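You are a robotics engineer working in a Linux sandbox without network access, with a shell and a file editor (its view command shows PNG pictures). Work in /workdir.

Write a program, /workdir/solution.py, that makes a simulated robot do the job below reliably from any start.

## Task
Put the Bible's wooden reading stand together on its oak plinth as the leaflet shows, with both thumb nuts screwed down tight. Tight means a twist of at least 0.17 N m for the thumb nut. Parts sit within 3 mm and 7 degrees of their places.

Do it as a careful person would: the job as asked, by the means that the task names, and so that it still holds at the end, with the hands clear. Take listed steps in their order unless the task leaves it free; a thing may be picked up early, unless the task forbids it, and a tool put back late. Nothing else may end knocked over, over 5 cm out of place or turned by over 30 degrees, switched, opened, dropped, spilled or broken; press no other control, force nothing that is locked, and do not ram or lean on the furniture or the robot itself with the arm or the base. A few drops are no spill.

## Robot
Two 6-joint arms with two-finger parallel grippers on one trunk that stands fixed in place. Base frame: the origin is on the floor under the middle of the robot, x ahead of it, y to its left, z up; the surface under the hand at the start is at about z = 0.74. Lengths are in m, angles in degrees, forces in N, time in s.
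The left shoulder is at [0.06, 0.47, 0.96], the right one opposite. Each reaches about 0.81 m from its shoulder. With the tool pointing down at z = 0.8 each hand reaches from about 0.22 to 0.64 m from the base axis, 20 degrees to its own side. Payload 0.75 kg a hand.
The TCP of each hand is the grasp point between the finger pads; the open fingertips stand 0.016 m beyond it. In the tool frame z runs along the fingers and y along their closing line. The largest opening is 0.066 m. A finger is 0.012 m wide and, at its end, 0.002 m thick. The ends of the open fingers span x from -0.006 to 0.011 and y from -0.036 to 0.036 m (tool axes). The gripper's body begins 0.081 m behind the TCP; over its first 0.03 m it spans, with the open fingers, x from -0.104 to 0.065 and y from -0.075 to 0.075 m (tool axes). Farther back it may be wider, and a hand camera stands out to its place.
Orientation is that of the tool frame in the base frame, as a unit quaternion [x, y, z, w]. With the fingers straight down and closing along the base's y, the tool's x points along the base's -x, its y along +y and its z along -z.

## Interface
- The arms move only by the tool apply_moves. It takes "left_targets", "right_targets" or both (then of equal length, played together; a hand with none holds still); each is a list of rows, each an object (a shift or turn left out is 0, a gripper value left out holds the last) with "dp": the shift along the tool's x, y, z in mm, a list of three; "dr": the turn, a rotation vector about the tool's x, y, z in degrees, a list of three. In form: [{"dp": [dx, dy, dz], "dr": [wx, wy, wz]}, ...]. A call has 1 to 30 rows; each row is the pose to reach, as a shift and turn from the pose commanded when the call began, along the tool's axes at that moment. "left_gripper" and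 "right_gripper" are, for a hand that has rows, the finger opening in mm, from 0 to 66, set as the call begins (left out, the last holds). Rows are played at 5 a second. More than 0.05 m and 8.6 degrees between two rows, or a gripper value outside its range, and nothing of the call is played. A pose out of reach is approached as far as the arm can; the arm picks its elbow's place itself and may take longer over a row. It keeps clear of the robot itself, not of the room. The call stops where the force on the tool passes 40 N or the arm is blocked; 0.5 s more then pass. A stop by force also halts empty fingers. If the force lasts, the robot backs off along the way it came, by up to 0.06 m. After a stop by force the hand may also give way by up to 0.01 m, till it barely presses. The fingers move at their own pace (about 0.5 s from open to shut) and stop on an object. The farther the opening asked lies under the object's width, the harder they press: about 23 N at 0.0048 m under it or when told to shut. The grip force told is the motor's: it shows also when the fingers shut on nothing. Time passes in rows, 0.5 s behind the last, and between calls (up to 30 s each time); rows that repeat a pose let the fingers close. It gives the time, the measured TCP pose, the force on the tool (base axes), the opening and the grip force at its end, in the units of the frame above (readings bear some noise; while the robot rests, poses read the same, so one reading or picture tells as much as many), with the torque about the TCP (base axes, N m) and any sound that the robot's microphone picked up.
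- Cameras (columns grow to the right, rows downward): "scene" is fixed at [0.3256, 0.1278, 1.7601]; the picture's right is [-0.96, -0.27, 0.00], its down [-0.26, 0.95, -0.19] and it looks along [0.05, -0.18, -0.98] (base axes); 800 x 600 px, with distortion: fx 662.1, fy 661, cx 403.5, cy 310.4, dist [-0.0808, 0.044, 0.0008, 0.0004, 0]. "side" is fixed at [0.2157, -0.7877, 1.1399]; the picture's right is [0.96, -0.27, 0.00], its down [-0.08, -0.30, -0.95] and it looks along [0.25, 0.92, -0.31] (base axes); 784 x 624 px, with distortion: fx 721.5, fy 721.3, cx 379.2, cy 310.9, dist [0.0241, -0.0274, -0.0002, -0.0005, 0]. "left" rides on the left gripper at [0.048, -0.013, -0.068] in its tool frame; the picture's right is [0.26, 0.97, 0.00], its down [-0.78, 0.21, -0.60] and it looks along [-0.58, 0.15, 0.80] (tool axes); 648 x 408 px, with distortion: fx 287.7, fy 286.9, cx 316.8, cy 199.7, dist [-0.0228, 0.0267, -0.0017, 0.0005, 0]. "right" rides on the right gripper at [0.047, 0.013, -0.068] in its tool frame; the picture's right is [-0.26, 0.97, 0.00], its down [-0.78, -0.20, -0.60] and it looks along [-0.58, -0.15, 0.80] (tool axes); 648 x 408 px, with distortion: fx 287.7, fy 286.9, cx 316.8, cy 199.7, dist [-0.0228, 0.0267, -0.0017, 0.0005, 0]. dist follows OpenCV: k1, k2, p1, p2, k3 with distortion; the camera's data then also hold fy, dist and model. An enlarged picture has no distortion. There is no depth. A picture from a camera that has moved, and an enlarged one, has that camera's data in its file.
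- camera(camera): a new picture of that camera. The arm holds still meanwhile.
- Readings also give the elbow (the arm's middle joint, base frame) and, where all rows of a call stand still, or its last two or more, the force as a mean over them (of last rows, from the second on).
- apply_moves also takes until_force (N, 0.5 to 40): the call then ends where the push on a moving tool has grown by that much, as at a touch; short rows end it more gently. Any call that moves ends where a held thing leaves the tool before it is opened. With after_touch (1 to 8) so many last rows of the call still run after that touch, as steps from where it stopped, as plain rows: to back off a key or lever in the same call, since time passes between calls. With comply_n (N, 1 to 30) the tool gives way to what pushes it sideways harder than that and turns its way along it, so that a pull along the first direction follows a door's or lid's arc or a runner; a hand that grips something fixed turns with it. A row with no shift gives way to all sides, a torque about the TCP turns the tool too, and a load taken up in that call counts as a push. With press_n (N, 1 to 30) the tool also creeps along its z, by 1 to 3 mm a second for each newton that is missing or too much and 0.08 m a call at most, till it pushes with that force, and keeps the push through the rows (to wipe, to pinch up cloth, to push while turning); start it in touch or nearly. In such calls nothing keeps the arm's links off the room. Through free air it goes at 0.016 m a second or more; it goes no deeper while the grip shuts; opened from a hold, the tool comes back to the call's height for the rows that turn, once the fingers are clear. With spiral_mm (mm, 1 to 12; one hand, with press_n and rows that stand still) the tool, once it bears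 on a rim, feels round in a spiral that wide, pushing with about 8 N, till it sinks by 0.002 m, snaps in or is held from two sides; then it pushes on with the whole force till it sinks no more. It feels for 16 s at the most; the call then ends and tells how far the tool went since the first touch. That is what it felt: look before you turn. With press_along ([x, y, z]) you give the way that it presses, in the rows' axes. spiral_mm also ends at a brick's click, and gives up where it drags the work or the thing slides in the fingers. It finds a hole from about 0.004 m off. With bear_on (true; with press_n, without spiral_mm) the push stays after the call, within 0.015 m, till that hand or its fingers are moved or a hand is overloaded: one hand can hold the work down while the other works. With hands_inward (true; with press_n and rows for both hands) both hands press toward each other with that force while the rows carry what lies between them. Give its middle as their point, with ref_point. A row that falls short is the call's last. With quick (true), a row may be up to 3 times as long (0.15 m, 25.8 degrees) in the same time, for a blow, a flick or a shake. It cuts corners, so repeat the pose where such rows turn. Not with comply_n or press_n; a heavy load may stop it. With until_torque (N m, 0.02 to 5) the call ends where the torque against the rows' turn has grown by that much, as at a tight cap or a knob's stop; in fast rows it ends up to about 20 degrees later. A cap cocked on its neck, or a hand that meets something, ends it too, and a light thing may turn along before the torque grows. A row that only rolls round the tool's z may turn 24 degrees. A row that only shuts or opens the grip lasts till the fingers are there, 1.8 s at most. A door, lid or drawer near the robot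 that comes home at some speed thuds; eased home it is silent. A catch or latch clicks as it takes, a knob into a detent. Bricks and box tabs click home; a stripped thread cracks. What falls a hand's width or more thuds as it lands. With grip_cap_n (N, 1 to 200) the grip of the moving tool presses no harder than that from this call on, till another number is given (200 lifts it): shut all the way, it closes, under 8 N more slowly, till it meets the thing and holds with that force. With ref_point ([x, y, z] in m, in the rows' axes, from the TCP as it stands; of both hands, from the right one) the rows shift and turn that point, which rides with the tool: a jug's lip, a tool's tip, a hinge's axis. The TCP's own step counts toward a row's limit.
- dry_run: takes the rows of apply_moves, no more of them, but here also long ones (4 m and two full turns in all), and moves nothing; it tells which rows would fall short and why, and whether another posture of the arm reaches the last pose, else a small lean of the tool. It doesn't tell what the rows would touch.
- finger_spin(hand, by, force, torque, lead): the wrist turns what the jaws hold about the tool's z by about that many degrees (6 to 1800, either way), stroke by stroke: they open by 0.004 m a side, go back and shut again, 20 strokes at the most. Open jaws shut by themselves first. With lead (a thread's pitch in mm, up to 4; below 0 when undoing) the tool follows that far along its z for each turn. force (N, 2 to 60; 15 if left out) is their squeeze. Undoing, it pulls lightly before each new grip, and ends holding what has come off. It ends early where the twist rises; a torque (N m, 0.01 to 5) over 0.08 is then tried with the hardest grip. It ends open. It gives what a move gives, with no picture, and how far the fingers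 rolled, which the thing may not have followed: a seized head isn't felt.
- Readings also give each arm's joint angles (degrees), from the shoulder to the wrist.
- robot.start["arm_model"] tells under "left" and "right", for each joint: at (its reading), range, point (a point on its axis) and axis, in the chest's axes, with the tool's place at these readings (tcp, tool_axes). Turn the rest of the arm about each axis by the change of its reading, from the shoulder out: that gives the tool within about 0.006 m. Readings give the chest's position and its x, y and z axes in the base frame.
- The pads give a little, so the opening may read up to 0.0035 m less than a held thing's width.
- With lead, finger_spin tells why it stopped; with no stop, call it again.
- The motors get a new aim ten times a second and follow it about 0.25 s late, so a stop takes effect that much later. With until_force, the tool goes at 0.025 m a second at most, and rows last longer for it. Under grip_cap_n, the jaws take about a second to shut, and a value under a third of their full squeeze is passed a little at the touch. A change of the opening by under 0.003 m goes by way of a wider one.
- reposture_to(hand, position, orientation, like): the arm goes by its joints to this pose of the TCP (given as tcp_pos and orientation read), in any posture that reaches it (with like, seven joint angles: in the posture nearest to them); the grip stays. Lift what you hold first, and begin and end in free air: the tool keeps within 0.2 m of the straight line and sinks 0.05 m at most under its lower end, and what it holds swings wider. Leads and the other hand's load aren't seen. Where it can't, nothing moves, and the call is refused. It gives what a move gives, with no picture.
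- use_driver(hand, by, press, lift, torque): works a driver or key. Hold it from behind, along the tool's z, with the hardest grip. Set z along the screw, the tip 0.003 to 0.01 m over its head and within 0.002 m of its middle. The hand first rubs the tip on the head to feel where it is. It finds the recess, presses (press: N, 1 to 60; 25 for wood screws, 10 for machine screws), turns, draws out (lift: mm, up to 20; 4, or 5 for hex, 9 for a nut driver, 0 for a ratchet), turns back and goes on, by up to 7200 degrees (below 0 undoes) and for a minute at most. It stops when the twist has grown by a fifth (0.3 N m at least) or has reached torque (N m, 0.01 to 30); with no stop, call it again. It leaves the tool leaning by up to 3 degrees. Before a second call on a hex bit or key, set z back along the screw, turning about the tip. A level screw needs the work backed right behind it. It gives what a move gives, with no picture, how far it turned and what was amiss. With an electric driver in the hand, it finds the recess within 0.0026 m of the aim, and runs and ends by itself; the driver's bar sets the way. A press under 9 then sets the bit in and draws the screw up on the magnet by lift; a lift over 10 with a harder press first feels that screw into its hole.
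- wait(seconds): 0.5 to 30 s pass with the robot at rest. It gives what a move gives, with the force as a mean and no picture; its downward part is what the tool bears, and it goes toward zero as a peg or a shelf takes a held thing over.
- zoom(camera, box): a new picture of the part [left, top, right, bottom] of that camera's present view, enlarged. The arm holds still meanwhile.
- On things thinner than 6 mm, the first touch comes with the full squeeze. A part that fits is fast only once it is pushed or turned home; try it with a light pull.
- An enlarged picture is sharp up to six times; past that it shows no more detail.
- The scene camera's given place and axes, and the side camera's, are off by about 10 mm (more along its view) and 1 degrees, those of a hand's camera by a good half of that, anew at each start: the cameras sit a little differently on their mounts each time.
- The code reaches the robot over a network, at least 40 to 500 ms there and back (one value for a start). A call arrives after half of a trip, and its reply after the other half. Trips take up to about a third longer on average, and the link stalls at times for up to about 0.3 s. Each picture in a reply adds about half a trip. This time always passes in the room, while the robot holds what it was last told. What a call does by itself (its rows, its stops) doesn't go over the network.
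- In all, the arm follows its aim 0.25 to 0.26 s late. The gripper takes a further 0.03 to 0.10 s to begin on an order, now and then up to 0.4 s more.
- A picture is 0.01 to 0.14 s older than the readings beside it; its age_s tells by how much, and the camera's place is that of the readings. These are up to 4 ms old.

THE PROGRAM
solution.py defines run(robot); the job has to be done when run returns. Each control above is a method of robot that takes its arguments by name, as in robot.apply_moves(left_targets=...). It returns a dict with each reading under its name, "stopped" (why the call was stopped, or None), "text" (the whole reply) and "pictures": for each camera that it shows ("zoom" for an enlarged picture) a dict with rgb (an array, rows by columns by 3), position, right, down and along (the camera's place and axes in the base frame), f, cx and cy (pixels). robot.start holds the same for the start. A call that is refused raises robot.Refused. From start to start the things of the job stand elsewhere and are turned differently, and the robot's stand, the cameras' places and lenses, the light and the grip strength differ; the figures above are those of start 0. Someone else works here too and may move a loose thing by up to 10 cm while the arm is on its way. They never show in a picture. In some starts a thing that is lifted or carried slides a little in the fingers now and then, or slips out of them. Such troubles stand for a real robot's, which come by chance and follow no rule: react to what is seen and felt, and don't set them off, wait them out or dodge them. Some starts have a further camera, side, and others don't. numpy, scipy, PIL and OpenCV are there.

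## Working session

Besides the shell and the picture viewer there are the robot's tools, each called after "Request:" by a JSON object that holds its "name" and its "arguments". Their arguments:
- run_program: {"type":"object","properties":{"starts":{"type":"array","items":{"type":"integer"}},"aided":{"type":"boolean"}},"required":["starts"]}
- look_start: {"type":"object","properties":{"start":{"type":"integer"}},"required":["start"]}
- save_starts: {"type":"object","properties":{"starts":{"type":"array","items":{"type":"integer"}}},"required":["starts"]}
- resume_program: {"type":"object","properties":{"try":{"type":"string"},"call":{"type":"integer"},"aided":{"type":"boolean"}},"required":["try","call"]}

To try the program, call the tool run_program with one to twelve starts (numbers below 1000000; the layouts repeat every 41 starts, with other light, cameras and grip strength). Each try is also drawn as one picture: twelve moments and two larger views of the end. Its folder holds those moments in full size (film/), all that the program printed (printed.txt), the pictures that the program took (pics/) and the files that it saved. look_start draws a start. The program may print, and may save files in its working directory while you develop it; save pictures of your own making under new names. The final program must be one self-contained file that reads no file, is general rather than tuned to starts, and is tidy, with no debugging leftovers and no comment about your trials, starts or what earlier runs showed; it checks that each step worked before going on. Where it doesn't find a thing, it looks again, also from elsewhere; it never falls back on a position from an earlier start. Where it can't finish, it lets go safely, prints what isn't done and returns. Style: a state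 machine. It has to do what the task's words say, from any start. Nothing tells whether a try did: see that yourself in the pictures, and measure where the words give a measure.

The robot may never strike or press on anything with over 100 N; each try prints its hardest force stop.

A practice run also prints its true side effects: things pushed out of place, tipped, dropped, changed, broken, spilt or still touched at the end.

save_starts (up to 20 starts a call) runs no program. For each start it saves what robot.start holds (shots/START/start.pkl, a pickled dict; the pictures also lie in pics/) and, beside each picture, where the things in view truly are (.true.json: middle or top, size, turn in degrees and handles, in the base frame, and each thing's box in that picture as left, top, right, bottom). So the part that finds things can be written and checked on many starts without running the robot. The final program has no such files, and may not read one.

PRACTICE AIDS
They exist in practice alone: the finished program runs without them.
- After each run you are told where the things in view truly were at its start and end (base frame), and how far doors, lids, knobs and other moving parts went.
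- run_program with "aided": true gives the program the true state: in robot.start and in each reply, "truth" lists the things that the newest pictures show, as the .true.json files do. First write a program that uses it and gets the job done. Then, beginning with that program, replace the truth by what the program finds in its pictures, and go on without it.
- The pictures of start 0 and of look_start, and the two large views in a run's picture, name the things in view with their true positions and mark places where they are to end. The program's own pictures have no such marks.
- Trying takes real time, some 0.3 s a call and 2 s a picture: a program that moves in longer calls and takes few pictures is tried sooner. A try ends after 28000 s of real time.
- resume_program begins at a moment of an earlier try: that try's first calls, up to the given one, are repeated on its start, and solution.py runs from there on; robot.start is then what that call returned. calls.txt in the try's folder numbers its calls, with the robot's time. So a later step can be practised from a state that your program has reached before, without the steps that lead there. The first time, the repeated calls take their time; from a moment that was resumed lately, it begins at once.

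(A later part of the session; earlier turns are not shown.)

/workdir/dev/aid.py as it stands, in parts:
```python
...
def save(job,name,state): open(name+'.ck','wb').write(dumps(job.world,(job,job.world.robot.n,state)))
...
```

View /workdir/runs/054_start105/film.png

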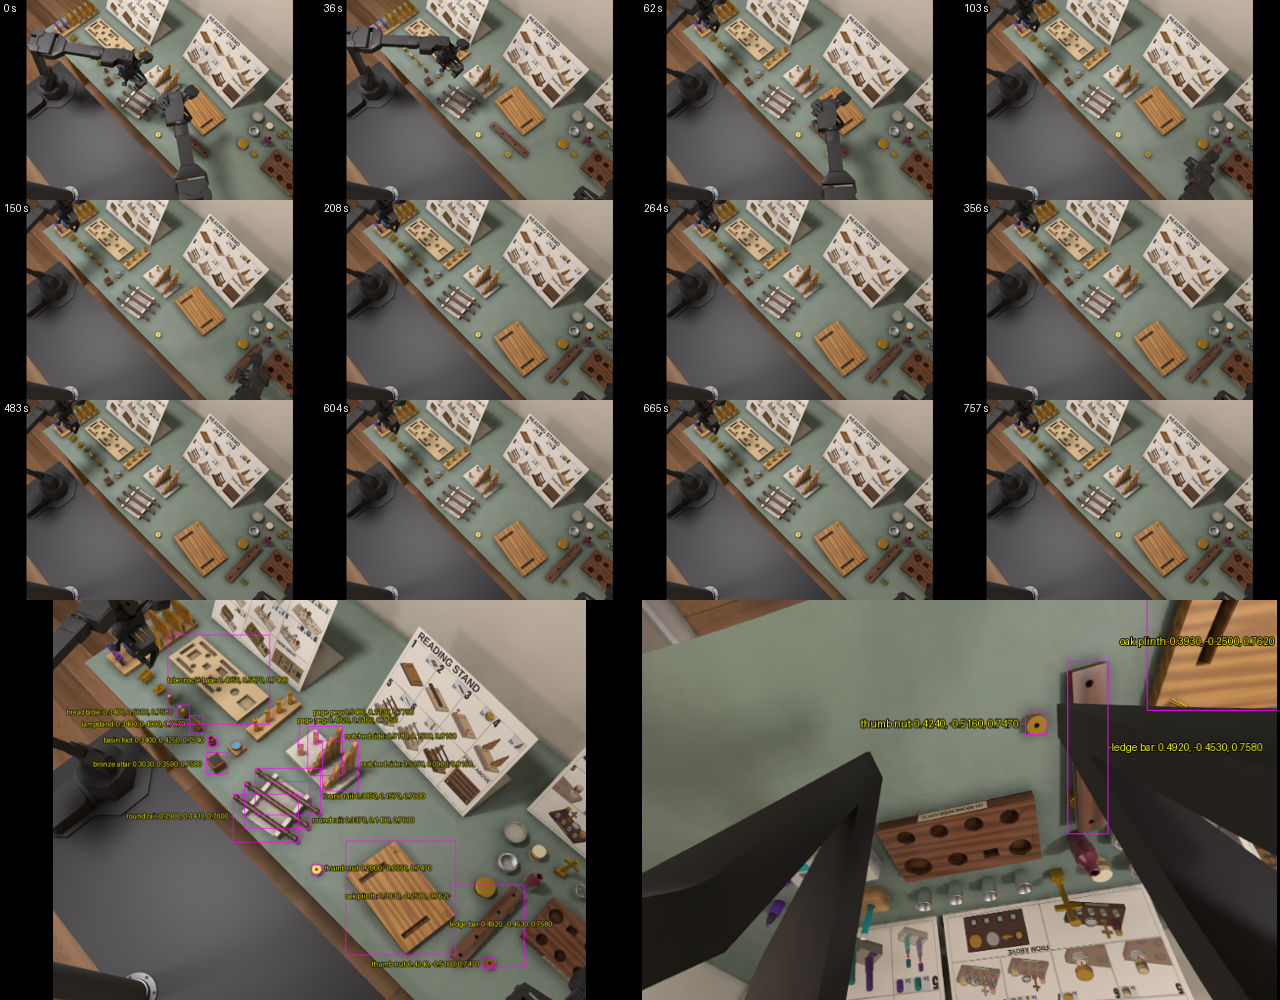

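```bash
cd /workdir; ls src; grep -n "^class \|^def \|    def " solution.py | cut -c1-130
```

```text
a_geom.py
b_shape.py
c_parts.py
d_fit.py
e_arm.py
f_world.py
g_find.py
h_plan.py
i_moves.py
j_job.py
20:def frame(rotation=None, place=(0, 0, 0)):
28:def shift(x=0.0, y=0.0, z=0.0):
32:def turn(vector):
36:def turn_vector(rotation):
40:def spin(axis, angle, about=(0, 0, 0)):
46:def inverse(pose):
50:def rigid(pose):
55:def carry(pose, points):
59:def unit(vectors):
64:def length(vector):
68:def wrap(angle, period=2 * np.pi):
72:def heading(vector):
76:def flat_pose(x, y, z, yaw):
80:def between(a, b, share):
85:def apart(a, b):
90:def difference(a, b):
95:def raised(pose, height):
99:def backed(pose, distance):
104:def across(axis):
118:class Shape:
121:    def __init__(self, material):
126:    def solid(self, corners, material=None):
133:    def edge(self, points, tangents, pits):
138:    def line(self, a, b, pit=(0, 0, 0), spacing=2.5):
144:    def ring(self, centre, axis, radius, pit=False):
150:    def box(self, low, high):
159:    def plate(self, outline, half):
166:    def slot(self, x, y, z, half_x, half_y):
172:    def turned(self, foot, axis, profile, material=None, rings=()):
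187:    def skin(self, spacing=2 * MM):
200:    def distance(self, points):
204:    def edges(self, eye):
233:def plinth_shape():
243:def ledge_shape():
253:def nut_shape():
261:def side_shape():
264:    def piece(outline):
282:def rail_shape():
289:def peg_shape():
296:def block_shape():
302:def cradle_shape():
312:def finger_shape(opening):
318:def fingers_apart(millimetres):
321:        def at(x, y, z):
334:def palm_shape():
343:def link_shape():
349:def nominal_mount(side):
362:class Grasp:
365:    def __init__(self, tips, approach, closing, width, cost, room=9, off_axis=3.5):
371:    def moved_to(self, pose):
376:    def narrowed(self):
382:def leaning(degrees, way):
387:def plinth_grasps():
392:def ledge_grasps(places=(0, -20, 20)):
397:def nut_grasps():
404:def side_grasps():
422:def spare_side_grasps():
434:def clear_of_side(grasps):
446:def rail_grasps(places=(0, -30, 30, -65, 65), depths=(9, 5.5)):
452:def peg_grasps():
454:    def grasp(tilt, height, depth, cost):
465:def by_head(grasp):
470:def lengthwise_peg_grasps():
474:def turns(axis, count):
478:def lying(axis, degrees, height):
482:class Joint:
487:    def __init__(self, entry, home=4.8, play=12, stride=3.5, lag=3, spirals=0, asides=AROUND):
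497:class Kind:
500:    def __init__(self, name, shape, grasps=(), alike=(np.eye(4),), rests=(np.eye(4),), joint=Joint(0),
545:class Slack:
548:    def __init__(self, pivot, millimetres, degrees, axes=np.eye(3)):
553:    def motion(self):
558:    def effect(self, points, gradients):
564:class Placed:
567:    def __init__(self, guess, slacks=()):
571:    def pose(self):
578:class Body(Placed):
581:    def __init__(self, shape, guess, slacks=(), measured=True, margin=0.0):
587:def camera_pose(picture):
592:class View(Placed):
595:    def __init__(self, picture, guess=None, slacks=(), mat=None):
604:    def pixels(self, local):
615:    def project(self, points):
618:    def inside(self, pixels, border=3):
621:    def sample(self, pixels):
626:    def read(self, image, points, outside):
630:    def at(self, image, pixels, outside):
634:    def covered(self, bodies, border=0):
645:    def mat_tone(self):
658:    def materials(self):
668:    def greys(self):
672:    def shows(self, material):
676:    def colour_match(self, body, others):
685:def grown(image, radius):
689:def tones(rgb):
696:def cast(eye, targets, bodies, shrink=0.0):
721:class Edges:
726:    def __init__(self, view, bodies, slacks, radius):
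788:    def search(self, radius):
819:def settle(jacobian, weight, offsets, strengths, values, starts, widths):
838:def fit(sights, radius=30):
888:def about_y(angle):
893:def about_z(angle):
898:class Arm:
901:    def __init__(self, robot, name):
914:    def take(self, reply):
922:    def forget_command(self):
926:    def pose(self):
929:    def modelled(self, joints, errors):
932:    def pose_at(self, joints):
935:    def reach(self, pose):
940:    def joints_for(self, pose):
943:    def sensitivity(self):
948:    def slack(self):
955:    def learn(self, slack):
965:    def links(self, joints):
975:    def bodies(self, slacks=(), margin=3 * MM):
985:    def solve(self, read, bend=1):
999:    def rows(self, commands):
1005:    def play(self, path, learn=0.6, opening=None, **options):
1024:    def follow(self, path, pace=1.0, **options):
1038:    def straight(self, pose):
1043:    def move(self, pose, pace=0.5, **options):
1046:    def grip(self, opening, **options):
1050:    def roll(self, angle, sink=0.0, step=23 * DEG, **options):
1064:    def feel_in(self, newtons, millimetres):
1071:    def borne(self):
1076:    def twist(self):
1080:    def picture(self):
1098:class Thing:
1101:    def __init__(self, kind, pose):
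1108:    def pose(self):
1112:    def held(self):
1116:    def shown(self):
1121:    def gainsaid(self):
1125:    def put(self, pose):
1128:    def attach(self, carrier, freedom):
1134:    def slack(self, widen=1):
1141:    def points(self, spacing=2 * MM):
1145:class World:
1148:    def __init__(self, robot):
1155:    def other(self, arm):
1158:    def all(self, kind):
1161:    def missing(self, kind):
1164:    def add(self, kind, pose):
1168:    def forget(self, thing):
1171:    def load(self, arm):
1174:    def riders(self, holder):
1177:    def scene_view(self):
1183:    def close_view(self, point, half):
1195:    def hand_view(self, arm):
1199:    def relief(self, things):
1206:    def hiding(self, arm=None, slacks=None):
1214:    def calibrate(self, arm):
1235:    def calibrate_scene(self, anchors):
1256:    def look(self, arm, target=None, above=False, radius=24):
1284:    def find_in_hand(self, arm, view):
1291:        def rated(pose, bonus=0.0):
1313:    def match(self, arm, views, radius, widened):
1349:def sightings(view, known, shape, rest, load):
1383:def come_to_rest(shape, flat, heights, eye):
1398:def has_bore(view, pose):
1408:def footing(kind, pose):
1415:class Finder:
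1418:    def __init__(self, world, view, arm=None):
1421:    def known(self):
1425:    def nearer(self, point, shape):
1429:    def rate(self, view, shape, pose, freedom, seats=()):
1446:    def find(self, kind, seats=()):
1466:    def likeliest(self, view, kind, guesses, seats=()):
1474:    def nut_poses(self, flat):
1481:    def lies(self, kind, flat):
1492:    def fill(self, holder):
1503:    def take_stock(self):
1522:    def follow(self, holder):
1533:    def prove(self, nut):
1546:class Tracer:
1551:    def __init__(self, world, kind, place, views):
1565:    def credit(self, view, others):
1575:    def scores(self, credits, spots, turned):
1584:    def guesses(self, credits):
1605:    def rate(self, guess):
1614:    def find(self):
1633:def cells(points):
1637:def footprint(points, margin):
1643:def distances(area):
1647:class Clutter:
1652:    def __init__(self):
1656:    def carve(self, view, things, hiding):
1685:def hand_points(opening):
1689:class Room:
1692:    def __init__(self, world, without=(), hands=()):
1702:    def gap(self, points, margin):
1705:    def clearance(self):
1709:    def roomy(self, pose, points):
1712:    def crowding(self, pose, opening):
1722:def strain(arm, *poses, least=7 * MM):
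1735:def holds(arm, room, kind, pose, grasps=None, facing=None, least=7 * MM):
1757:def first_holds(world, part, without=()):
1770:def least_cost(options, otherwise=100):
1774:def hands_clear(giver, taker):
1790:def meeting(room, kind, giver, taker):
1816:class Router:
1819:    def __init__(self, world, thing, goal, choosy):
1825:    def endings(self, arm, grasps, drop=0.0):
1834:    def direct(self, starts):
1843:    def passing(self, starts, takers, budget=6000):
1862:    def plan(self, starts, passes=2):
1878:    def righting(self, starts):
1883:def resting_place(world, thing, starts, keep_free):
1896:def free_spot(world, thing, rest, drop, starts, keep_free):
1928:def stretch(arm, plinth):
1934:def way_of_plinth(world):
1944:    def swept(corners):
1947:    def passable(steps):
1970:def way_of_block(world, block):
1983:class Trouble(Exception):
1987:class Hands:
1990:    def __init__(self, world):
1993:    def gripped(self, arm):
1997:    def expect(self, arm, stopped=None):
2004:    def move(self, arm, pose, pace=0.5, **options):
2007:    def see(self, arm, thing, above=False, again=False):
2015:    def travel(self, arm, target, opening=None, stay_up=False):
2023:        def above(pose):
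2027:        def clear(joints):
2043:    def retire(self, arm):
2050:    def clear_away(self):
2054:    def home_in(self, arm, pose):
2063:    def approach(self, thing, hold, distance=0.06):
2073:    def close_on(self, thing, hold):
2089:    def ease(self, arm):
2093:    def let_go(self, arm, back=0.05):
2099:    def pick(self, thing, hold):
2105:    def hand_over(self, thing, pose, taker):
2118:    def lower(self, thing, goal, heights, learn=0.0):
2125:    def lay_down(self, thing, goal):
2138:    def insert(self, thing, plinth, seat):
2162:    def sits(self, thing, goal):
2175:    def check_hold(self, thing, before):
2180:    def sink(self, thing, goal, feel):
2195:    def slide(self, handle, hold, poses):
2214:    def screw(self, arm, nut, seat):
2245:    def tighten(self, arm, end):
2259:def misfit(thing, goal):
2281:class Job:
2284:    def __init__(self, robot):
2293:    def run(self, state):
2306:    def plinth(self):
2311:    def wake(self):
2316:    def survey(self):
2329:    def look_out(self, side, x, y):
2336:    def look_round(self, point):
2342:    def look_from(self, arm, tool):
2353:    def make_way(self):
2369:    def slide(self):
2376:    def choose(self):
2401:    def effort(self, part):
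2407:    def route(self):
2436:    def draw_near(self):
2446:    def unblock(self):
2466:    def approach(self):
2474:    def pick(self):
2478:    def hand_over(self):
2482:    def lay_down(self):
2486:    def insert(self):
2500:    def screw(self):
2516:    def check(self):
2524:    def progress(self):
2527:    def inspect(self):
2539:    def is_gone(self, part):
2546:    def recover(self):
2567:    def lose(self, part):
2571:    def trace(self):
2584:    def search(self):
2602:    def give_up(self):
2613:    def withdraw(self):
2617:    def report(self):
2622:def run(robot):
```

```bash
cd /workdir/runs/054_start105; python3 -c "
from PIL import Image
a=Image.open('pics/004_scene.png'); b=Image.open('pics/143_scene.png')
print(a.size)
box=(520,330,800,600)
m=Image.new('RGB',(1680,810))
m.paste(a.crop(box).resize((840,810),Image.LANCZOS),(0,0)); m.paste(b.crop(box).resize((840,810),Image.LANCZOS),(840,0)); m.save('/tmp/m.png')"
```

```text
(800, 600)
```

View /tmp/m.png

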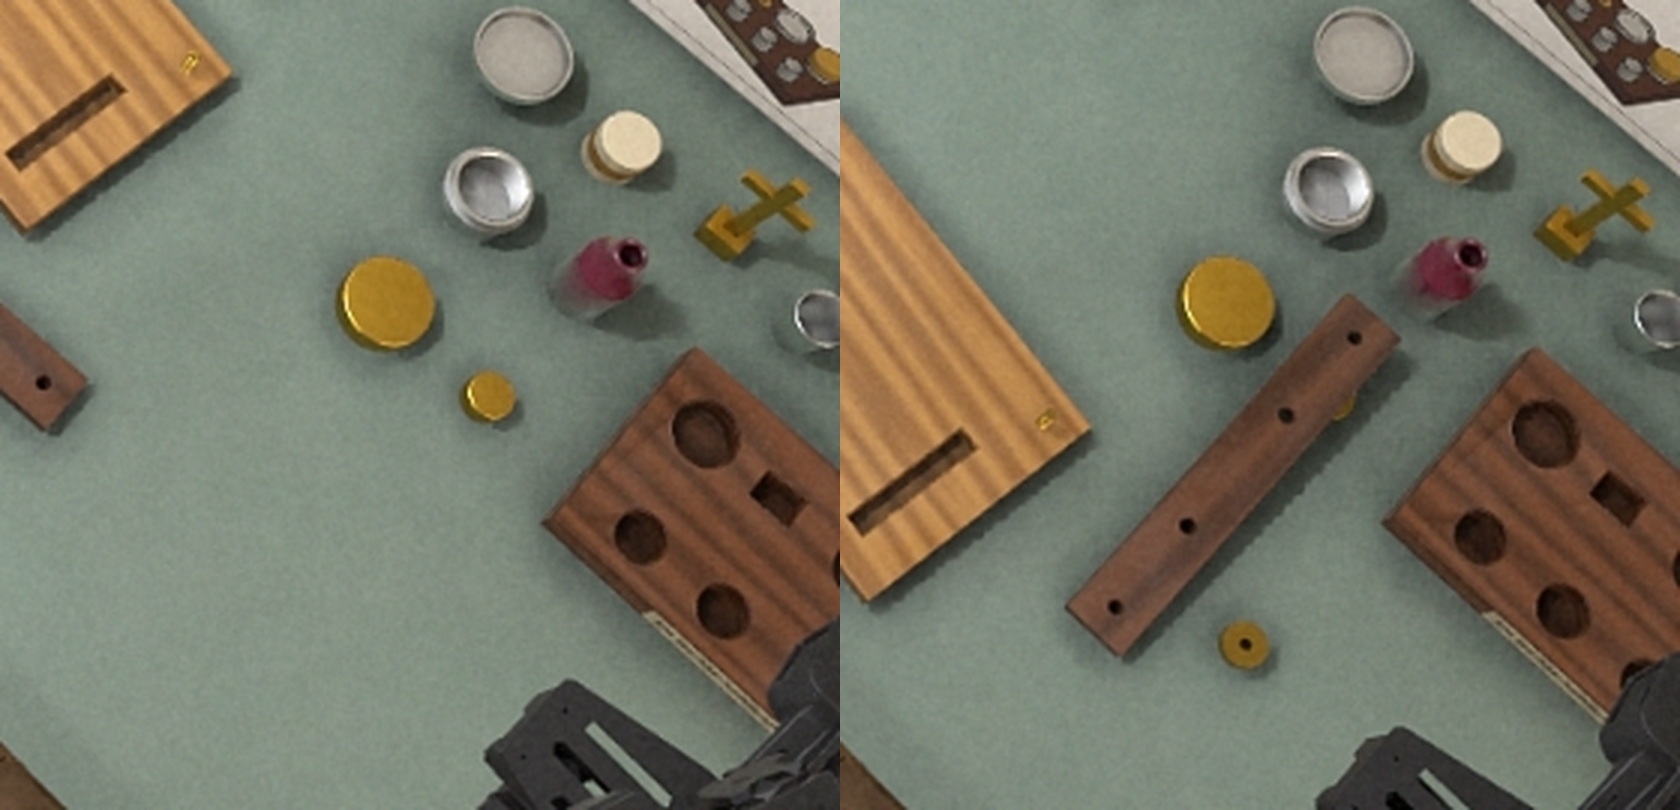

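```bash
cd /workdir; sed -n 1405,1545p solution.py
```

```text
    return abs(facing) < 0.3 or np.median(face) - np.percentile(hole, 20) > 0.2


def footing(kind, pose):
    """How unsure (mm, degrees) the pose of a part is that lies like this."""
    yaw = max(1.5, 6 * MM / np.ptp(kind.shape.skin(), axis=0).max() / DEG)
    level = any(rest[2, :3] @ pose[2, :3] > np.cos(1.5 * DEG) for rest in kind.rests)
    return ((3, 3, 0), (0, 0, yaw)) if level else ((3, 3, 1.5), (2, 2, yaw))


class Finder:
    """Looks for things in a view, and adds those that its edges and colours bear out to the world."""

    def __init__(self, world, view, arm=None):
        self.world, self.view, self.arm = world, view, arm

    def known(self):
        things = [Body(thing.shape, thing.pose, measured=False) for thing in self.world.things]
        return things + self.world.hiding(self.arm)

    def nearer(self, point, shape):
        half = 0.07 if np.ptp(shape.skin(), axis=0).max() < 0.1 else 0.16
        return self.view if self.arm else self.world.close_view(point, half) or self.view

    def rate(self, view, shape, pose, freedom, seats=()):
        """Fits a shape to the view, with what its seats seem to hold; gives a mark and the pose."""
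        slack, others, view = Slack(pose[:3, 3], *np.array(freedom)), self.known(), copy.copy(view)
        if not (self.arm or self.world.scene_known):
            sight = unit(pose[:3, 3] - view.pose[:3, 3])
            view.guess, view.slacks = view.pose, [Slack(ORIGIN, 14 * EZ, 0, np.array([*across(sight), sight]).T)]
        seated = [Body(each, pose @ seat, [slack]) for each, seat in seats]
        bodies = [Body(shape, pose, [slack])] + [body for body in seated if view.colour_match(body, others) > 0.25]
        radius = 12 * MM * view.focal[0] / length(pose[:3, 3] - view.pose[:3, 3])
        fit([(view, bodies + others)], int(np.clip(radius, 10, 40)))
        support = sum(body.seen * body.support for body in bodies) / (sum(body.seen for body in bodies) + 4)
        colour = view.colour_match(bodies[0], bodies[1:] + others)
        filled = sum(body.support > 0.4 for body in bodies[1:])
        if colour < 0.4 or (shape is NUT and not has_bore(view, bodies[0].pose)):
            return 0.0, pose
        return support + (-0.12 if seats and not filled else 0.04 * filled), bodies[0].pose

    def find(self, kind, seats=()):
        """The poses at which the view shows things of a kind that are not known yet, the likeliest first."""
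        options = [(score, flat, rest) for rest in (kind.rests[::3] if kind is nut_kind else kind.rests)
                   for score, flat in sightings(self.view, self.known(), kind.shape, rest, [each for each, _ in seats])
                   if self.world.ground[cells(flat[:3, 3])]]
        ways = {plinth_kind: turns(EZ, 2), block_kind: turns(EZ, 2), peg_kind: turns(EZ, 2),
                cradle_kind: turns(EZ, 4)[:2]}.get(kind, [np.eye(4)])
        tried = [thing.pose for thing in self.world.decoys if thing.kind is kind]
        for _, flat, _ in sorted(options, key=lambda option: 0.5 * length(option[1][:2, 3] - WORK_MIDDLE) - option[0]):
            if any(length((flat - each)[:2, 3]) < 20 * MM for each in tried):
                continue
            tried.append(flat)
            view = self.nearer(flat[:3, 3], kind.shape)
            near = [each @ way @ rest for _, each, rest in options if apart(flat, each)[0] < 20 * MM for way in ways]
            flats = self.nut_poses(flat) if kind is nut_kind else near
            guesses = [pose for each in flats for pose in self.lies(kind, each)]
            mark, pose = self.likeliest(view, kind, guesses, seats)
            if mark > 0.56:
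                yield pose

    def likeliest(self, view, kind, guesses, seats=()):
        """The best mark and pose that come of these guesses; of two that are alike, the earlier."""
        best = 0.0, None
        for guess in guesses:
            rated = self.rate(view, kind.shape, guess, 2 * np.array(footing(kind, guess)), seats)
            best = rated if rated[0] > best[0] + 0.01 else best
        return best

    def nut_poses(self, flat):
        """The ways in which a nut may lie at a place; it can have fallen and tipped only where the mat was free."""
        level, tipped = nut_kind.rests[:2], nut_kind.rests[2:]
        if distances(~self.world.clutter.floor)[cells(flat[:3, 3])] < 12 * MM:
            tipped = []
        return [flat @ rest for rest in level] + [flat @ way @ rest for rest in tipped for way in turns(EZ, 8)]

    def lies(self, kind, flat):
        """The ways in which a part may lie: on the table, or on the things that it overlaps."""
        poses = [flat]
        resting = [thing for thing in self.world.things if not thing.held]
        heights = cv2.erode(self.world.relief(resting), np.ones((2, 2)))
        for cap in (0.021, 0.033, 0.2) if kind not in HOLDERS else ():
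            pose = come_to_rest(kind.shape, flat, np.where(heights > cap, 0.018, heights), self.view.pose[:3, 3])
            if all(apart(pose, other)[0] > 2 * MM for other in poses):
                poses.append(pose)
        return poses

    def fill(self, holder):
        """Adds the missing parts that stand in the seats of a holder."""
        world, view = self.world, self.nearer(holder.pose[:3, 3] + 0.03 * EZ, RAIL)
        for kind, seat in holder.kind.seats:
            taken = any(apart(thing.pose, holder.pose @ seat)[0] < 15 * MM for thing in world.all(kind))
            if world.missing(kind) and not taken:
                freedom, least = (ASKEW, 0.55) if holder.kind is plinth_kind else (((2.5, 2.5, 0), (0, 0, 1)), 0.4)
                mark, pose = self.rate(view, kind.shape, holder.pose @ seat, freedom)
                if mark > least:
                    world.add(kind, pose).attach(holder, IN_SEAT)

    def take_stock(self):
        """Finds all that is still missing, as far as this view shows it."""
        world = self.world
        for kind in HOLDERS:
            if not world.all(kind):
                seats = [(each.shape, seat) for each, seat in kind.seats if kind is not plinth_kind]
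                for pose in itertools.islice(self.find(kind, seats), 1):
                    floor = footprint(world.add(kind, pose).points(), CELL)
                    for thing in world.things:
                        if thing.carrier is None and thing.kind not in HOLDERS and floor[cells(thing.points())].any():
                            world.forget(thing)
        for holder in (holder for kind in HOLDERS[::-1] for holder in world.all(kind)):
            if any(world.missing(kind) for kind, _ in holder.kind.seats):
                self.fill(holder)
        for kind in NEEDED:
            if kind not in HOLDERS and (world.all(block_kind) or kind not in (side_kind, peg_kind)):
                for pose in itertools.islice(self.find(kind), world.missing(kind)):
                    world.add(kind, pose).freedom = footing(kind, pose)

    def follow(self, holder):
        """Finds a holder that has been moved, with all that it carries; tells whether it did."""
        world, things = self.world, self.world.things
        seats = [(rider.shape, rider.local) for rider in world.riders(holder)]
        world.forget(holder)
        pose = next((pose for pose in self.find(holder.kind, seats) if apart(pose, holder.pose)[0] < 0.16), None)
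        world.things = things
        if pose is not None:
            holder.put(pose)
        return pose is not None

    def prove(self, nut):
        """Tells whether a thing shows to be a nut from close by; the view that fits best tells how it lies."""
        things = self.world.things
        self.world.forget(nut)
        foot = shift(*carry(nut.pose, 7.5 * MM * EZ)[:2], max(nut.points()[:, 2].min(), TABLE))
        mark, pose = self.likeliest(self.view, nut_kind, [nut.pose] + self.nut_poses(foot))
        self.world.things = things
        if mark > max(0.45, nut.proof * nut.shown):
            nut.put(pose)
            nut.proof, nut.freedom = mark, footing(nut_kind, pose)
        return mark > 0.45 or (nut.proof > 0 and nut.shown)
```

```bash
cd /workdir; sed -n 1628,1770p solution.py; sed -n 1880,1982p solution.py
```

```text
MAP_CORNER, MAP_SIZE = np.array([0.08, -0.9]), np.array([440, 840])
CELL_PLACES = np.stack(np.meshgrid(*(corner + CELL * np.arange(count) for corner, count in zip(MAP_CORNER, MAP_SIZE)),
                                   indexing="ij"), -1)


def cells(points):
    return tuple(np.clip(np.round((points[..., :2] - MAP_CORNER) / CELL).astype(int), 0, MAP_SIZE - 1).T)


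def footprint(points, margin):
    mask = np.zeros(MAP_SIZE, np.uint8)
    mask[cells(points)] = 1
    return grown(mask, int(margin / CELL)) > 0


def distances(area):
    return CELL * cv2.distanceTransform((~area).astype(np.uint8), cv2.DIST_L2, 3)


class Clutter:
    """Everything on the table that is not part of the job, as what is left where no view shows the mat."""

    LEVELS = np.arange(0.002, 0.25, 0.01)

    def __init__(self):
        self.filled = np.ones((len(self.LEVELS), *(MAP_SIZE // 2)), bool)
        self.floor, self.heights = np.zeros(MAP_SIZE, bool), np.zeros(MAP_SIZE, np.float32)

    def carve(self, view, things, hiding):
        eye = view.pose[:3, 3]
        known = view.covered([Body(thing.shape, thing.pose) for thing in things], 3)
        free = ((view.materials == MAT) | known) & ~view.covered(hiding, 2)
        free = cv2.erode(cv2.medianBlur(free.astype(np.uint8), 5), np.ones((2, 2), np.uint8)) > 0
        places = CELL_PLACES[::2, ::2]
        for filled, level in zip(self.filled, self.LEVELS):
            points = np.c_[places[filled], np.full(filled.sum(), TABLE + level)]
            steep = eye[2] - points[:, 2] > 0.45 * np.linalg.norm(points[:, :2] - eye[:2], axis=1)
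            filled[filled] = ~(view.read(free, points, False) & steep)
        blocked = cv2.morphologyEx(self.filled[0].astype(np.uint8), cv2.MORPH_OPEN, np.ones((3, 3), np.uint8))
        self.floor = np.kron(blocked == 0, np.ones((2, 2), bool))
        blocked[:int(np.median(np.argmin(blocked, axis=0)[blocked.min(0) == 0])) + 4] = 0
        inner = 2 * CELL * cv2.distanceTransform(blocked, cv2.DIST_L2, 3)
        carved = 0.01 * (1 + np.cumprod(self.filled, axis=0).sum(0))
        heights = blocked * np.minimum(carved, np.minimum(0.1 + inner, 10 * grown(inner, 6)))
        self.heights = np.kron(heights, np.ones((2, 2))).astype(np.float32)


# ---------------------------------------------------------------- planning

FINE, NEAR, ROOMY = 3 * MM, 8 * MM, 20 * MM
STAND_FRONT, STAND_TOP = 0.17, 0.835  # the robot's own stand
# One way to have a part in a hand; the tool's pose in the part's frame is way @ grasp.pose.
Hold = namedtuple("Hold", "cost arm grasp way")
# A hold, and what follows it: the goal's pose for the part, or the part's pose in the air and the next hold.
Plan = namedtuple("Plan", "cost hold pose taker")


def hand_points(opening):
    return np.vstack([finger_shape(opening).skin(6 * MM), PALM.skin(12 * MM)])


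class Room:
    """The height of all that a hand has to keep clear of, with three widths of margin."""

    def __init__(self, world, without=(), hands=()):
        things = [thing for thing in world.things
                  if thing not in without and (thing.carrier in hands or not thing.held)]
        self.heights = np.maximum(world.clutter.heights, world.relief(things))
        self.heights[CELL_PLACES[..., 0] < STAND_FRONT] = STAND_TOP - TABLE
        self.floor = world.clutter.floor
        for points in (carry(arm.pose, hand_points(arm.opening)) for arm in hands):
            np.maximum.at(self.heights, cells(points), points[:, 2] - TABLE)
        self.tops = {margin: TABLE + grown(self.heights, round(margin / CELL)) for margin in (FINE, NEAR, ROOMY)}

    def gap(self, points, margin):
        return float(np.min(points[:, 2] - self.tops[margin][cells(points)]))

    def clearance(self):
        """How far each cell of the table is from the nearest thing or edge."""
        return distances(~self.floor | (self.heights > 0))

    def roomy(self, pose, points):
        return self.gap(carry(pose, points), ROOMY) > ROOMY

    def crowding(self, pose, opening):
        """A cost for how near an open hand comes to things on its way in to a pose; infinite where it touches."""
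        fingers, palm = finger_shape(opening).skin(6 * MM), PALM.skin(12 * MM)
        for back in (0, 0.02, 0.05):
            there = backed(pose, back)
            if self.gap(carry(there, fingers), FINE) < 1.2 * MM or self.gap(carry(there, palm), NEAR) < NEAR:
                return np.inf
        return float(np.clip(1 - self.gap(carry(pose, palm), ROOMY) / ROOMY, 0, 1.5))


def strain(arm, *poses, least=7 * MM):
    """A cost for how near these poses take an arm to the ends of its joints; infinite beyond them."""
    cost = 0.0
    for pose in poses:
        joints, spare = arm.reach(pose)
        slacks = np.minimum(joints - LOWEST, HIGHEST - joints) * (1, 2.5, 1, 1, 1, 1)
        slack = min(slacks.min(), joints[4] - 8 * DEG)
        if spare < least or slack < 7 * DEG:
            return np.inf
        cost = max(cost, max(0, 35 * MM - spare) / (15 * MM) + max(0, 25 * DEG - slack) / (20 * DEG))
    return cost


def holds(arm, room, kind, pose, grasps=None, facing=None, least=7 * MM):
    """The ways in which an arm can have a part at a pose, the best first.

    Facing is what its camera should see, and least how much of its length it has to have to spare.
    """
    grasps = kind.grasps if grasps is None else grasps
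    tools = pose @ np.array(kind.alike)[:, None] @ np.array([grasp.pose for grasp in grasps])
    wrists = tools[..., :3, 3] - HAND * tools[..., :3, 2]
    near = np.linalg.norm(wrists - arm.shoulder, axis=-1) < UPPER_ARM + FOREARM + 0.02
    found, slant = [], 0.88 if kind.axis is None else 0.6
    for i, k in np.argwhere(near & (tools[..., 2, 2] < -0.4) & (np.abs(tools[..., 2, 1]) < slant)):
        tool, grasp = tools[i, k], grasps[k]
        cost = strain(arm, tool, raised(tool, kind.joint.entry + 0.025), backed(tool, 0.06), least=least)
        if cost < np.inf:
            cost += room.crowding(tool, grasp.opening) + grasp.cost + 3 * abs(tool[2, 1]) + 1 + tool[2, 2]
        if facing is not None:
            cost += 0.6 * (1 + tool[:3, 0] @ (facing - tool[:3, 3]) / max(0.08, length(facing - tool[:3, 3])))
        if cost < np.inf:
            found.append(Hold(cost, arm, grasp, kind.alike[i]))
    return sorted(found, key=lambda hold: hold.cost)


def first_holds(world, part, without=()):
    """The hold that a part is in, or those in which it can be taken; cramped ones where there are no others."""
    if part.held:
        return [Hold(0.0, part.carrier, part.carrier.grasp.moved_to(inverse(part.local)), np.eye(4))]
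    world.clutter.heights[footprint(part.points(), 10 * MM)] = 0
    room = Room(world, without=[part, *without])
    for grasps in (part.kind.grasps, part.kind.cramped_grasps):
        found = [hold for arm in world.arms for hold in holds(arm, room, part.kind, part.pose, grasps)]
        if found:
            break
    return sorted(found, key=lambda hold: hold.cost)


def least_cost(options, otherwise=100):
        return self.passing(starts, [Hold(0.0, arm, nut_kind.grasps[0], np.eye(4)) for arm in self.world.arms])


def resting_place(world, thing, starts, keep_free):
    """A plan and a free place on the table to lay a part down at; at worst it is set down as it is."""
    nearest = max(thing.kind.rests, key=lambda rest: rest[2, :3] @ thing.pose[2, :3])
    options = [(nut_kind.rests[0], 2 * MM)] * (thing.kind is nut_kind) + [(nearest, 2 * MM)]
    if thing.held:
        hand = carry(thing.carrier.pose, hand_points(thing.carrier.grasp.opening))
        lowest = thing.points()[:, 2].min()
        options += [(nearest, 7 * MM), (frame(thing.pose[:3, :3], EZ * (thing.pose[2, 3] - lowest)),
                                        max(0, lowest - hand[:, 2].min()) + NEAR + MM)]
    found = (free_spot(world, thing, rest, drop, starts, keep_free) for rest, drop in options)
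    return next((each for each in found if each[0]), (None, None))


def free_spot(world, thing, rest, drop, starts, keep_free):
    """A plan and a place, handy for the right arm, at which a part can rest in this way, let go that far over it."""
    room = Room(world, without=[thing])
    clearance = np.minimum(room.clearance(), distances(keep_free) + 12 * MM) * ~keep_free
    places = CELL_PLACES[90:280:8, 140:560:8].reshape(-1, 2)
    options = []
    for arm in {hold.arm for hold in starts}:
        ranges = [np.linalg.norm(places - each.shoulder[:2], axis=1) for each in (world.right, arm)]
        costs = (40 * np.maximum(ranges[0] - 0.5, 0) + 40 * np.maximum(0.33 - ranges[0], 0)
                 + 20 * np.maximum(ranges[1] - 0.54, 0) + 2 * np.linalg.norm(places - thing.pose[:2, 3], axis=1))
        for yaw in np.arange(0, 180, 30) * DEG if thing.kind is not nut_kind else [0]:
            outline = carry(spin(EZ, yaw) @ rest, thing.shape.skin(12 * MM))[:, None, :2]
            spare = clearance[cells(places + outline)].min(1)
            marks = np.where(spare > 10 * MM, costs + 150 * np.maximum(0.028 - spare, 0), np.inf)
            options += [(marks[k], arm, flat_pose(*places[k], TABLE, yaw) @ rest)
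                        for k in np.argsort(marks)[:24:3] if marks[k] < np.inf]
    plain = [grasp for grasp in thing.kind.grasps if grasp.cost < 0.8 and thing.kind is not side_kind]
    best = np.inf, None, None
    for cost, arm, pose in sorted(options, key=lambda option: option[0]):
        if cost >= best[0] - starts[0].cost:
            break
        cost += least_cost(holds(world.right, room, thing.kind, pose, plain), 6) if plain else 0
        mine = [hold for hold in starts if hold.arm is arm]
        ends = holds(arm, room, thing.kind, raised(pose, drop), list(dict.fromkeys(hold.grasp for hold in mine))[:24])
        ends = {hold.grasp: hold for hold in reversed(ends)}
        for hold in mine:
            if hold.grasp in ends and cost + hold.cost + ends[hold.grasp].cost < best[0]:
                total = cost + hold.cost + ends[hold.grasp].cost
                best = total, Plan(total, hold, ends[hold.grasp].way, None), pose
    return best[1:]


def stretch(arm, plinth):
    """How far out an arm has to work, fingers down, on a plinth at this pose."""
    spots = [(x, y, 0) for x, y in STUDS] + [(x, y + dy, 0) for x, y in SLOTS for dy in (0, 45)]
    return np.linalg.norm(carry(plinth, np.array(spots) * MM)[:, :2] - arm.shoulder[:2], axis=1).max()


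def way_of_plinth(world):
    """A hold and the poses by which to slide the plinth into the right arm's reach, and the floor that takes."""
    arm, plinth = world.right, world.all(plinth_kind)[0]
    loose = [thing for thing in world.things if thing.carrier in (None, plinth) and thing.kind in NEEDED]
    room = Room(world, without=loose)
    clearance = room.clearance()
    outline = plinth.points(10 * MM)
    outline = outline[outline[:, 2] < TABLE + 2 * MM]
    at_start = clearance[cells(outline)].min()

    def swept(corners):
        return np.vstack([np.linspace(a, b, 2 + int(length(b - a) / 0.008)) for a, b in zip(corners, corners[1:])])

    def passable(steps):
        needed = np.minimum(0.02, at_start + 0.2 * np.linalg.norm(steps, axis=1)) - 3 * MM
        return np.all(clearance[cells(outline + steps[:, None])].min(0) > needed)

    moves = [np.array([x, y, 0]) for x in np.arange(-0.28, 0.05, 0.01) for y in np.arange(-0.32, 0.1, 0.01)]
    moves = [move for move in moves if clearance[cells(outline + move)].min() > 0.017]
    costs = [100 * max(0, stretch(arm, shift(*move) @ plinth.pose) - 0.535) + 3 * length(move)
             + 30 * max(0, 0.035 - clearance[cells(outline + move)].min()) for move in moves]
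    starts = holds(arm, room, plinth_kind, plinth.pose)
    for k in np.argsort(costs)[:300]:
        for via in (moves[k] / 2, moves[k] * (0.7, 0.2, 0), moves[k] * EX, moves[k] * EY):
            steps = swept([ORIGIN, via, moves[k]])
            if not passable(steps):
                continue
            poses = [shift(*move) @ plinth.pose for move in (via, moves[k])]
            for hold in starts:
                tools = [shift(*step) @ plinth.pose @ hold.grasp.pose for step in steps[::4]]
                if strain(arm, *tools) + sum(room.crowding(tool, hold.grasp.opening) for tool in tools) < np.inf:
                    floor = footprint((outline + steps[:, None]).reshape(-1, 3), 0.02)
                    return hold, poses, floor | footprint(outline + moves[k], 0.035)
    return None


def way_of_block(world, block):
    """A peg, a hold on it and the pose to draw it to, so that the parts block trails after it, if there is room."""
    room, riders = Room(world, without=[block, *world.riders(block)]), world.riders(block)
    for peg in sorted((thing for thing in riders if thing.kind is peg_kind), key=lambda thing: thing.pose[0, 3]):
        move = shift(*0.03 * unit((peg.pose - block.pose)[:3, 3] * (1, 1, 0)))
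        low = [hold for hold in first_holds(world, peg) if not by_head(hold.grasp)]
        if low and room.clearance()[cells(carry(move, block.points()))].min() > 4 * MM:
            return peg, low[0], [move @ peg.pose]
    return None


# ------------------------------------------------------------------- moves
```

```bash
cd /workdir; sed -n 2255,2624p solution.py
```

```text
# Twists in N m: what the job asks, the reading to stop at, and the wrist's own share in it.
TIGHT, AMPLE, WRIST_FRICTION = 0.17, 0.37, 0.06


def misfit(thing, goal):
    """How far a part is from its goal, with 1 for 3 mm or 5 degrees."""
    off, middle, axis = inverse(goal) @ thing.pose, thing.shape.skin().mean(0), thing.kind.axis
    if axis is None:
        angle = min(apart(way, off)[1] for way in thing.kind.alike)
    else:
        cosine = axis @ off[:3, :3] @ axis
        angle = np.arccos(np.clip(abs(cosine) if thing.kind is rail_kind else cosine, -1, 1))
    return max(length(carry(off, middle) - middle) / (3 * MM), angle / (5 * DEG))


# ------------------------------------------------------- the state machine

TRIES, PATIENCE = 7, 60  # the troubles that a step may have, and the states that a try may take
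# Where the hands look from (side, x, y): always at the start, and also when something is missing.
LOOKOUTS = [(1, 0.36, 0.2), (1, 0.36, 0.52), (-1, 0.36, -0.15), (-1, 0.3, -0.42)]
MORE_LOOKOUTS = [(-1, 0.23, -0.12), (1, 0.23, 0.15), (1, 0.47, 0.2), (-1, 0.47, -0.2), (-1, 0.23, -0.35)]
ON_STUD = ((0.5, 0.5, 3), (1, 1, 0))
LET_GO = ((1.3, 1.3, 1.3), (1.5, 1.5, 1.5))
SEATED = ((0.6, 0.6, 0.6), (0.6, 0.6, 0.4))


class Job:
    """Each state is a method that does one thing and gives the next state."""

    def __init__(self, robot):
        self.world = World(robot)
        self.hands = Hands(self.world)
        self.seated, self.last_places = {}, {}
        self.step = self.part = self.goal = self.plan = self.spot = self.way = None
        self.keep_free = np.zeros(MAP_SIZE, bool)
        self.troubles = self.states = self.unblockings = self.slides = self.inspections = 0
        self.reason, self.drawn = None, False

    def run(self, state):
        while state:
            try:
                self.states += 1
                if self.states > PATIENCE:
                    raise Trouble("the work gets no further")
                state = state()
            except (Trouble, self.world.robot.Refused) as trouble:
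                print("Trouble:", trouble)
                self.troubles, self.states, self.reason = self.troubles + 1, 0, trouble
                state = [*[self.recover] * TRIES, self.give_up, self.withdraw, self.report][self.troubles]

    @property
    def plinth(self):
        if self.world.missing(plinth_kind):
            raise Trouble("the plinth is not to be found")
        return self.world.all(plinth_kind)[0]

    def wake(self):
        for arm in self.world.arms:
            arm.follow([arm.joints_for(raised(arm.pose, max(0, 1.03 - arm.pose[2, 3]))), arm.joints_for(arm.rest)])
        return self.survey

    def survey(self):
        world = self.world
        Finder(world, world.scene_view()).take_stock()
        anchors = world.all(plinth_kind) + world.all(block_kind)
        if anchors:
            world.calibrate_scene(anchors)
            Finder(world, world.scene).take_stock()
        views = [(world.scene, world.hiding())] + [self.look_out(*place) for place in LOOKOUTS]
        views += [self.look_out(*place) for place in MORE_LOOKOUTS if any(map(world.missing, NEEDED))]
        for view, hiding in views:
            world.clutter.carve(view, world.things, hiding)
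        return self.make_way

    def look_out(self, side, x, y):
        """Looks for what is missing with a hand's camera."""
        arm = self.world.left if side > 0 else self.world.right
        view, hiding = self.look_from(arm, frame(DOWN, (x, y, 1.0)))
        Finder(self.world, view, arm).take_stock()
        return view, hiding

    def look_round(self, point):
        """Looks at a point from each side within reach."""
        tools = [flat_pose(*point[:2], 0.99, yaw * DEG) @ frame(DOWN, (-0.14, 0, 0))
                 for yaw in (-90, -45, 0, 45, 90, 180)]
        return [self.look_from(arm, tool) for arm in self.world.arms for tool in tools if strain(arm, tool) < 1]

    def look_from(self, arm, tool):
        """Gives the view of a hand's camera from a pose, and what hid things in it."""
        world = self.world
        self.hands.retire(world.other(arm))
        self.hands.travel(arm, tool)
        if arm.mount_support <= WELL_SHOWN:
            world.calibrate(arm)
        for radius in (70, 24):
            world.look(arm, radius=radius)
        return world.view, world.hiding(arm)

    def make_way(self):
        """Plans the plinth's way into reach, and has the loose parts that lie on it moved aside."""
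        world = self.world
        if stretch(world.right, self.plinth.pose) < 0.555 + 0.01 * (self.slides // 3):
            self.keep_free = footprint(self.plinth.points(), 0.03)
            return self.choose
        self.way = self.way or way_of_plinth(world)
        if not self.way:
            raise Trouble("there is no free way for the plinth")
        self.keep_free, self.goal = self.way[2], None
        in_way = [thing for thing in world.things if thing.kind not in HOLDERS and (
            thing.held or (thing.carrier is None and self.keep_free[cells(thing.points())].any()))]
        self.part = max(in_way, default=None, key=lambda thing: (
            thing.held, len(first_holds(world, thing)) > 0, thing.pose[0, 3]))
        return self.route if self.part else self.slide

    def slide(self):
        way, self.way = self.way, None
        self.hands.slide(self.plinth, *way[:2])
        self.slides += 1
        self.progress()
        return self.make_way

    def choose(self):
        """Takes the leaflet's next step and the part for it."""
        self.step = next((k for k in range(len(STEPS)) if k not in self.seated), None)
        if self.step is None:
            return self.inspect
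        kind, seat = STEPS[self.step]
        parts = [thing for thing in self.world.all(kind) if thing not in self.seated.values()]
        there = next((thing for thing in parts if not thing.held and min(
            misfit(thing, self.plinth.pose @ place) for each, place in plinth_kind.seats
            if each is kind and apart(place, seat)[0] < 0.01) < 1.3), None)
        held = next((thing for thing in self.world.things if thing.held), None)
        if held and (there or held.kind is not kind or self.troubles == 3):
            self.part, self.goal = held, None
        elif not parts:
            self.world.decoys.clear()
            raise Trouble(f"the {kind.name} is not to be found")
        elif there:
            self.part = there
            there.attach(self.plinth, ON_STUD if kind is nut_kind else SEATED)
            return self.screw if kind is nut_kind else self.check
        else:
            self.goal = raised(seat, NUT_TRAVEL) if kind is nut_kind else seat
            self.part = held or min(parts, key=self.effort)
        return self.route

    def effort(self, part):
        """What ranks the parts for a step: one on the plinth comes first, then a loose one, which may roll away."""
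        beside = not footprint(self.plinth.points(), CELL)[cells(part.points())].any()
        distance = apart(part.pose, self.plinth.pose @ self.goal)[0]
        return beside, least_cost(first_holds(self.world, part)) + 10 * distance + 8 * (part.carrier is not None)

    def route(self):
        """Decides what is next for the part: into a hand, into the other, onto the table or into its seat."""
        world, part = self.world, self.part
        starts = first_holds(world, part)
        if part.kind is side_kind and part.carrier in world.all(block_kind) and least_cost(starts) > 6:
            if not self.drawn and way_of_block(world, part.carrier):
                return self.draw_near
        if not starts:
            return self.unblock
        plan = spot = None
        if self.goal is not None:
            upright = part.kind is ledge_kind or (part.kind is nut_kind and part.pose[2, 2] > 0.3)
            router = Router(world, part, self.plinth.pose @ self.goal, choosy=self.states < 14)
            plan = router.plan(starts, 0 if upright else 2)
            if not plan and part.kind is nut_kind and not upright:
                plan = router.righting(starts)
        if not plan and part.held and self.plan and self.plan.hold.grasp is part.carrier.grasp:
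            plan, spot = self.plan, self.spot
        if not plan:
            plan, spot = resting_place(world, part, starts, self.keep_free)
        if not plan and not part.held:
            return self.unblock
        if not plan:
            raise Trouble(f"there is no way on for the {part.kind.name}")
        self.plan, self.spot = plan, spot
        if not part.held:
            return self.approach
        return self.hand_over if self.plan.taker else self.insert if self.spot is None else self.lay_down

    def draw_near(self):
        """Draws the parts block a little nearer, once only, to have its far slot within reach."""
        block = self.part.carrier
        before = block.pose
        try:
            self.hands.slide(*way_of_block(self.world, block))
        finally:
            self.drawn = apart(before, block.pose)[0] > 8 * MM
        return self.route

    def unblock(self):
        """Has a loose part that bars the way to this one laid aside, or sizes up what else stands round it."""
        world, part = self.world, self.part
        around = footprint(part.points(), 0.04)
        loose = [thing for thing in world.things if thing.kind in (ledge_kind, nut_kind, rail_kind)
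                 and thing not in (part, *self.seated.values()) and around[cells(thing.points())].any()]
        loose.sort(key=lambda thing: least_cost(first_holds(world, part, [thing])))
        freed = next((thing for thing in loose if first_holds(world, thing)
                      and least_cost(first_holds(world, part, [thing])) < least_cost(first_holds(world, part))), None)
        self.unblockings += 1
        if freed and self.unblockings <= 3:
            self.part, self.goal, self.keep_free = freed, None, self.keep_free | around
        elif not part.sized_up:
            part.sized_up = True
            for view, hiding in self.look_round(part.pose[:3, 3]):
                world.clutter.carve(view, world.things, hiding)
        else:
            raise Trouble(f"no hand can get at the {part.kind.name}")
        return self.route

    def approach(self):
        world, part, arm = self.world, self.part, self.plan.hold.arm
        planned = part.pose
        self.hands.retire(world.other(arm))
        self.hands.approach(part, self.plan.hold)
        distance, angle = apart(planned, part.pose)
        return self.pick if distance < 8 * MM and angle < 8 * DEG else self.route

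    def pick(self):
        self.hands.pick(self.part, self.plan.hold)
        return self.route

    def hand_over(self):
        self.hands.hand_over(self.part, self.plan.pose, self.plan.taker)
        return self.route

    def lay_down(self):
        self.hands.lay_down(self.part, self.spot @ self.plan.pose)
        return self.make_way

    def insert(self):
        part, arm = self.part, self.part.carrier
        self.hands.insert(part, self.plinth, self.goal @ self.plan.pose)
        part.attach(self.plinth, ON_STUD if part.kind is nut_kind else LET_GO)
        part.local = self.goal @ self.plan.pose
        if part.kind is nut_kind:
            self.hands.ease(arm)
            arm.grip(0.036)
            arm.grasp = None
            return self.screw
        self.hands.let_go(arm)
        self.hands.see(arm, part, above=True)
        return self.check

    def screw(self):
        world, nut = self.world, self.part
        tool = frame(DOWN, nut.pose[:3, 3] + nut_kind.grasps[0].pose[:3, 3])
        arm = min(world.arms, key=lambda arm: length(arm.shoulder - tool[:3, 3]))
        if length(arm.pose[:3, 3] - tool[:3, 3]) > 0.01 or arm.pose[2, 2] > -np.cos(5 * DEG):
            self.hands.retire(world.other(arm))
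            self.hands.travel(arm, raised(tool, 0.03), 0.04)
            self.hands.see(arm, nut)
            self.hands.move(arm, frame(DOWN, nut.pose[:3, 3] + nut_kind.grasps[0].pose[:3, 3]), 0.3)
        twist = self.hands.screw(arm, nut, STEPS[self.step][1])
        self.hands.see(arm, nut)
        if twist < TIGHT:
            raise Trouble(f"the thumb nut takes a twist of only {twist:.2f} N m")
        print(f"The thumb nut is tight at {twist:.2f} N m.")
        return self.check

    def check(self):
        part, seat = self.part, STEPS[self.step][1]
        if misfit(part, self.plinth.pose @ seat) > 1.3:
            raise Trouble(f"the {part.kind.name} does not sit in its place")
        part.freedom, self.seated[self.step] = SEATED, part
        self.progress()
        return self.choose

    def progress(self):
        self.troubles = self.states = self.unblockings = 0

    def inspect(self):
        """Takes the hands away and looks at the whole stand from above."""
        self.hands.clear_away()
        self.world.scene_view()
        self.world.look(None, self.plinth)
        gone = next(filter(self.is_gone, self.seated.values()), None)
        if gone and self.inspections < 3:
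            self.inspections += 1
            raise Trouble(f"the {gone.kind.name} has left its place")
        self.seated = {k: part for k, part in self.seated.items() if not self.is_gone(part)}
        return self.report

    def is_gone(self, part):
        """Whether the last look has shown that a part is not where it was."""
        if part not in self.seated.values():
            return part.seen > 12 and not part.shown
        screwed = part.kind in (ledge_kind, nut_kind) and 1 in self.seated
        return not screwed and part.seen > 12 and (part.support < 0.33 or part.colour < 0.25)

    def recover(self):
        """Lets go of all but a part that is still in the hand, and gets the hands clear."""
        world, self.plan = self.world, None
        trusted = self.part and not self.part.gainsaid
        fallen = next((thing for thing in world.things if thing.held and thing.carrier.opening < 3 * MM), None)
        if fallen:
            self.lose(fallen)
            world.ground = world.clutter.floor
        for arm in sorted(world.arms, key=lambda arm: world.load(arm) is not None):
            if arm.grasp and not world.load(arm):
                self.hands.let_go(arm)
            self.hands.retire(arm)
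            if world.load(arm):
                world.find_in_hand(arm, world.hand_view(arm))
        part = self.part
        if part and not (part.held or part in self.seated.values() or (part.carrier and trusted)):
            self.lose(part)
            world.decoys += [part] * (part.kind is nut_kind and not part.proof)
        empty = not any(thing.held for thing in world.things)
        return self.trace if empty and (fallen or self.troubles > 1) else self.search

    def lose(self, part):
        self.last_places[part.kind] = np.r_[part.points().mean(0)[:2], TABLE + 0.04]
        self.world.forget(part)

    def trace(self):
        """Looks from all sides for parts that have fallen or been knocked, round where they were last."""
        world = self.world
        for kind, place in self.last_places.items():
            if kind in (side_kind, rail_kind, peg_kind) and world.missing(kind):
                views = self.look_round(place)
                self.hands.clear_away()
                views += [(view, world.hiding()) for view in [world.close_view(place, 0.17)] if view]
                pose = Tracer(world, kind, place, views).find() if views else None
                if pose is not None:
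                    world.add(kind, pose).freedom = footing(kind, pose)
        return self.search

    def search(self):
        """Checks each thing's place from above, and finds those that are gone, if need be by the hands' cameras."""
        world = self.world
        finder = Finder(world, world.scene_view())
        for thing in [thing for thing in world.things if thing.carrier is None]:
            if not world.look(None, thing) and thing.seen > 12 and thing.kind in HOLDERS and finder.follow(thing):
                self.way = None
                world.look(None, thing)
            for each in [thing] + world.riders(thing):
                if self.is_gone(each) and each.kind not in HOLDERS:
                    self.lose(each)
        finder.take_stock()
        for side, x, y in LOOKOUTS + MORE_LOOKOUTS:
            if any(map(world.missing, NEEDED)) and not world.load(world.left if side > 0 else world.right):
                self.look_out(side, x, y)
        self.seated = {k: part for k, part in self.seated.items() if part in world.things}
        return self.make_way

    def give_up(self):
        """Lays down what is still held, and takes the hands away."""
        self.recover()
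        for arm in self.world.arms:
            part = self.world.load(arm)
            if part:
                plan, spot = resting_place(self.world, part, first_holds(self.world, part), np.zeros(MAP_SIZE, bool))
                if plan:
                    self.hands.lay_down(part, spot @ plan.pose)
        return self.withdraw

    def withdraw(self):
        self.hands.clear_away()
        return self.report

    def report(self):
        undone = [STEPS[k][0].name for k in range(len(STEPS)) if k not in self.seated]
        print(f"Not done: {', '.join(undone)} ({self.reason})." if undone else "The reading stand is together.")


def run(robot):
    job = Job(robot)
    job.run(job.wake)
```

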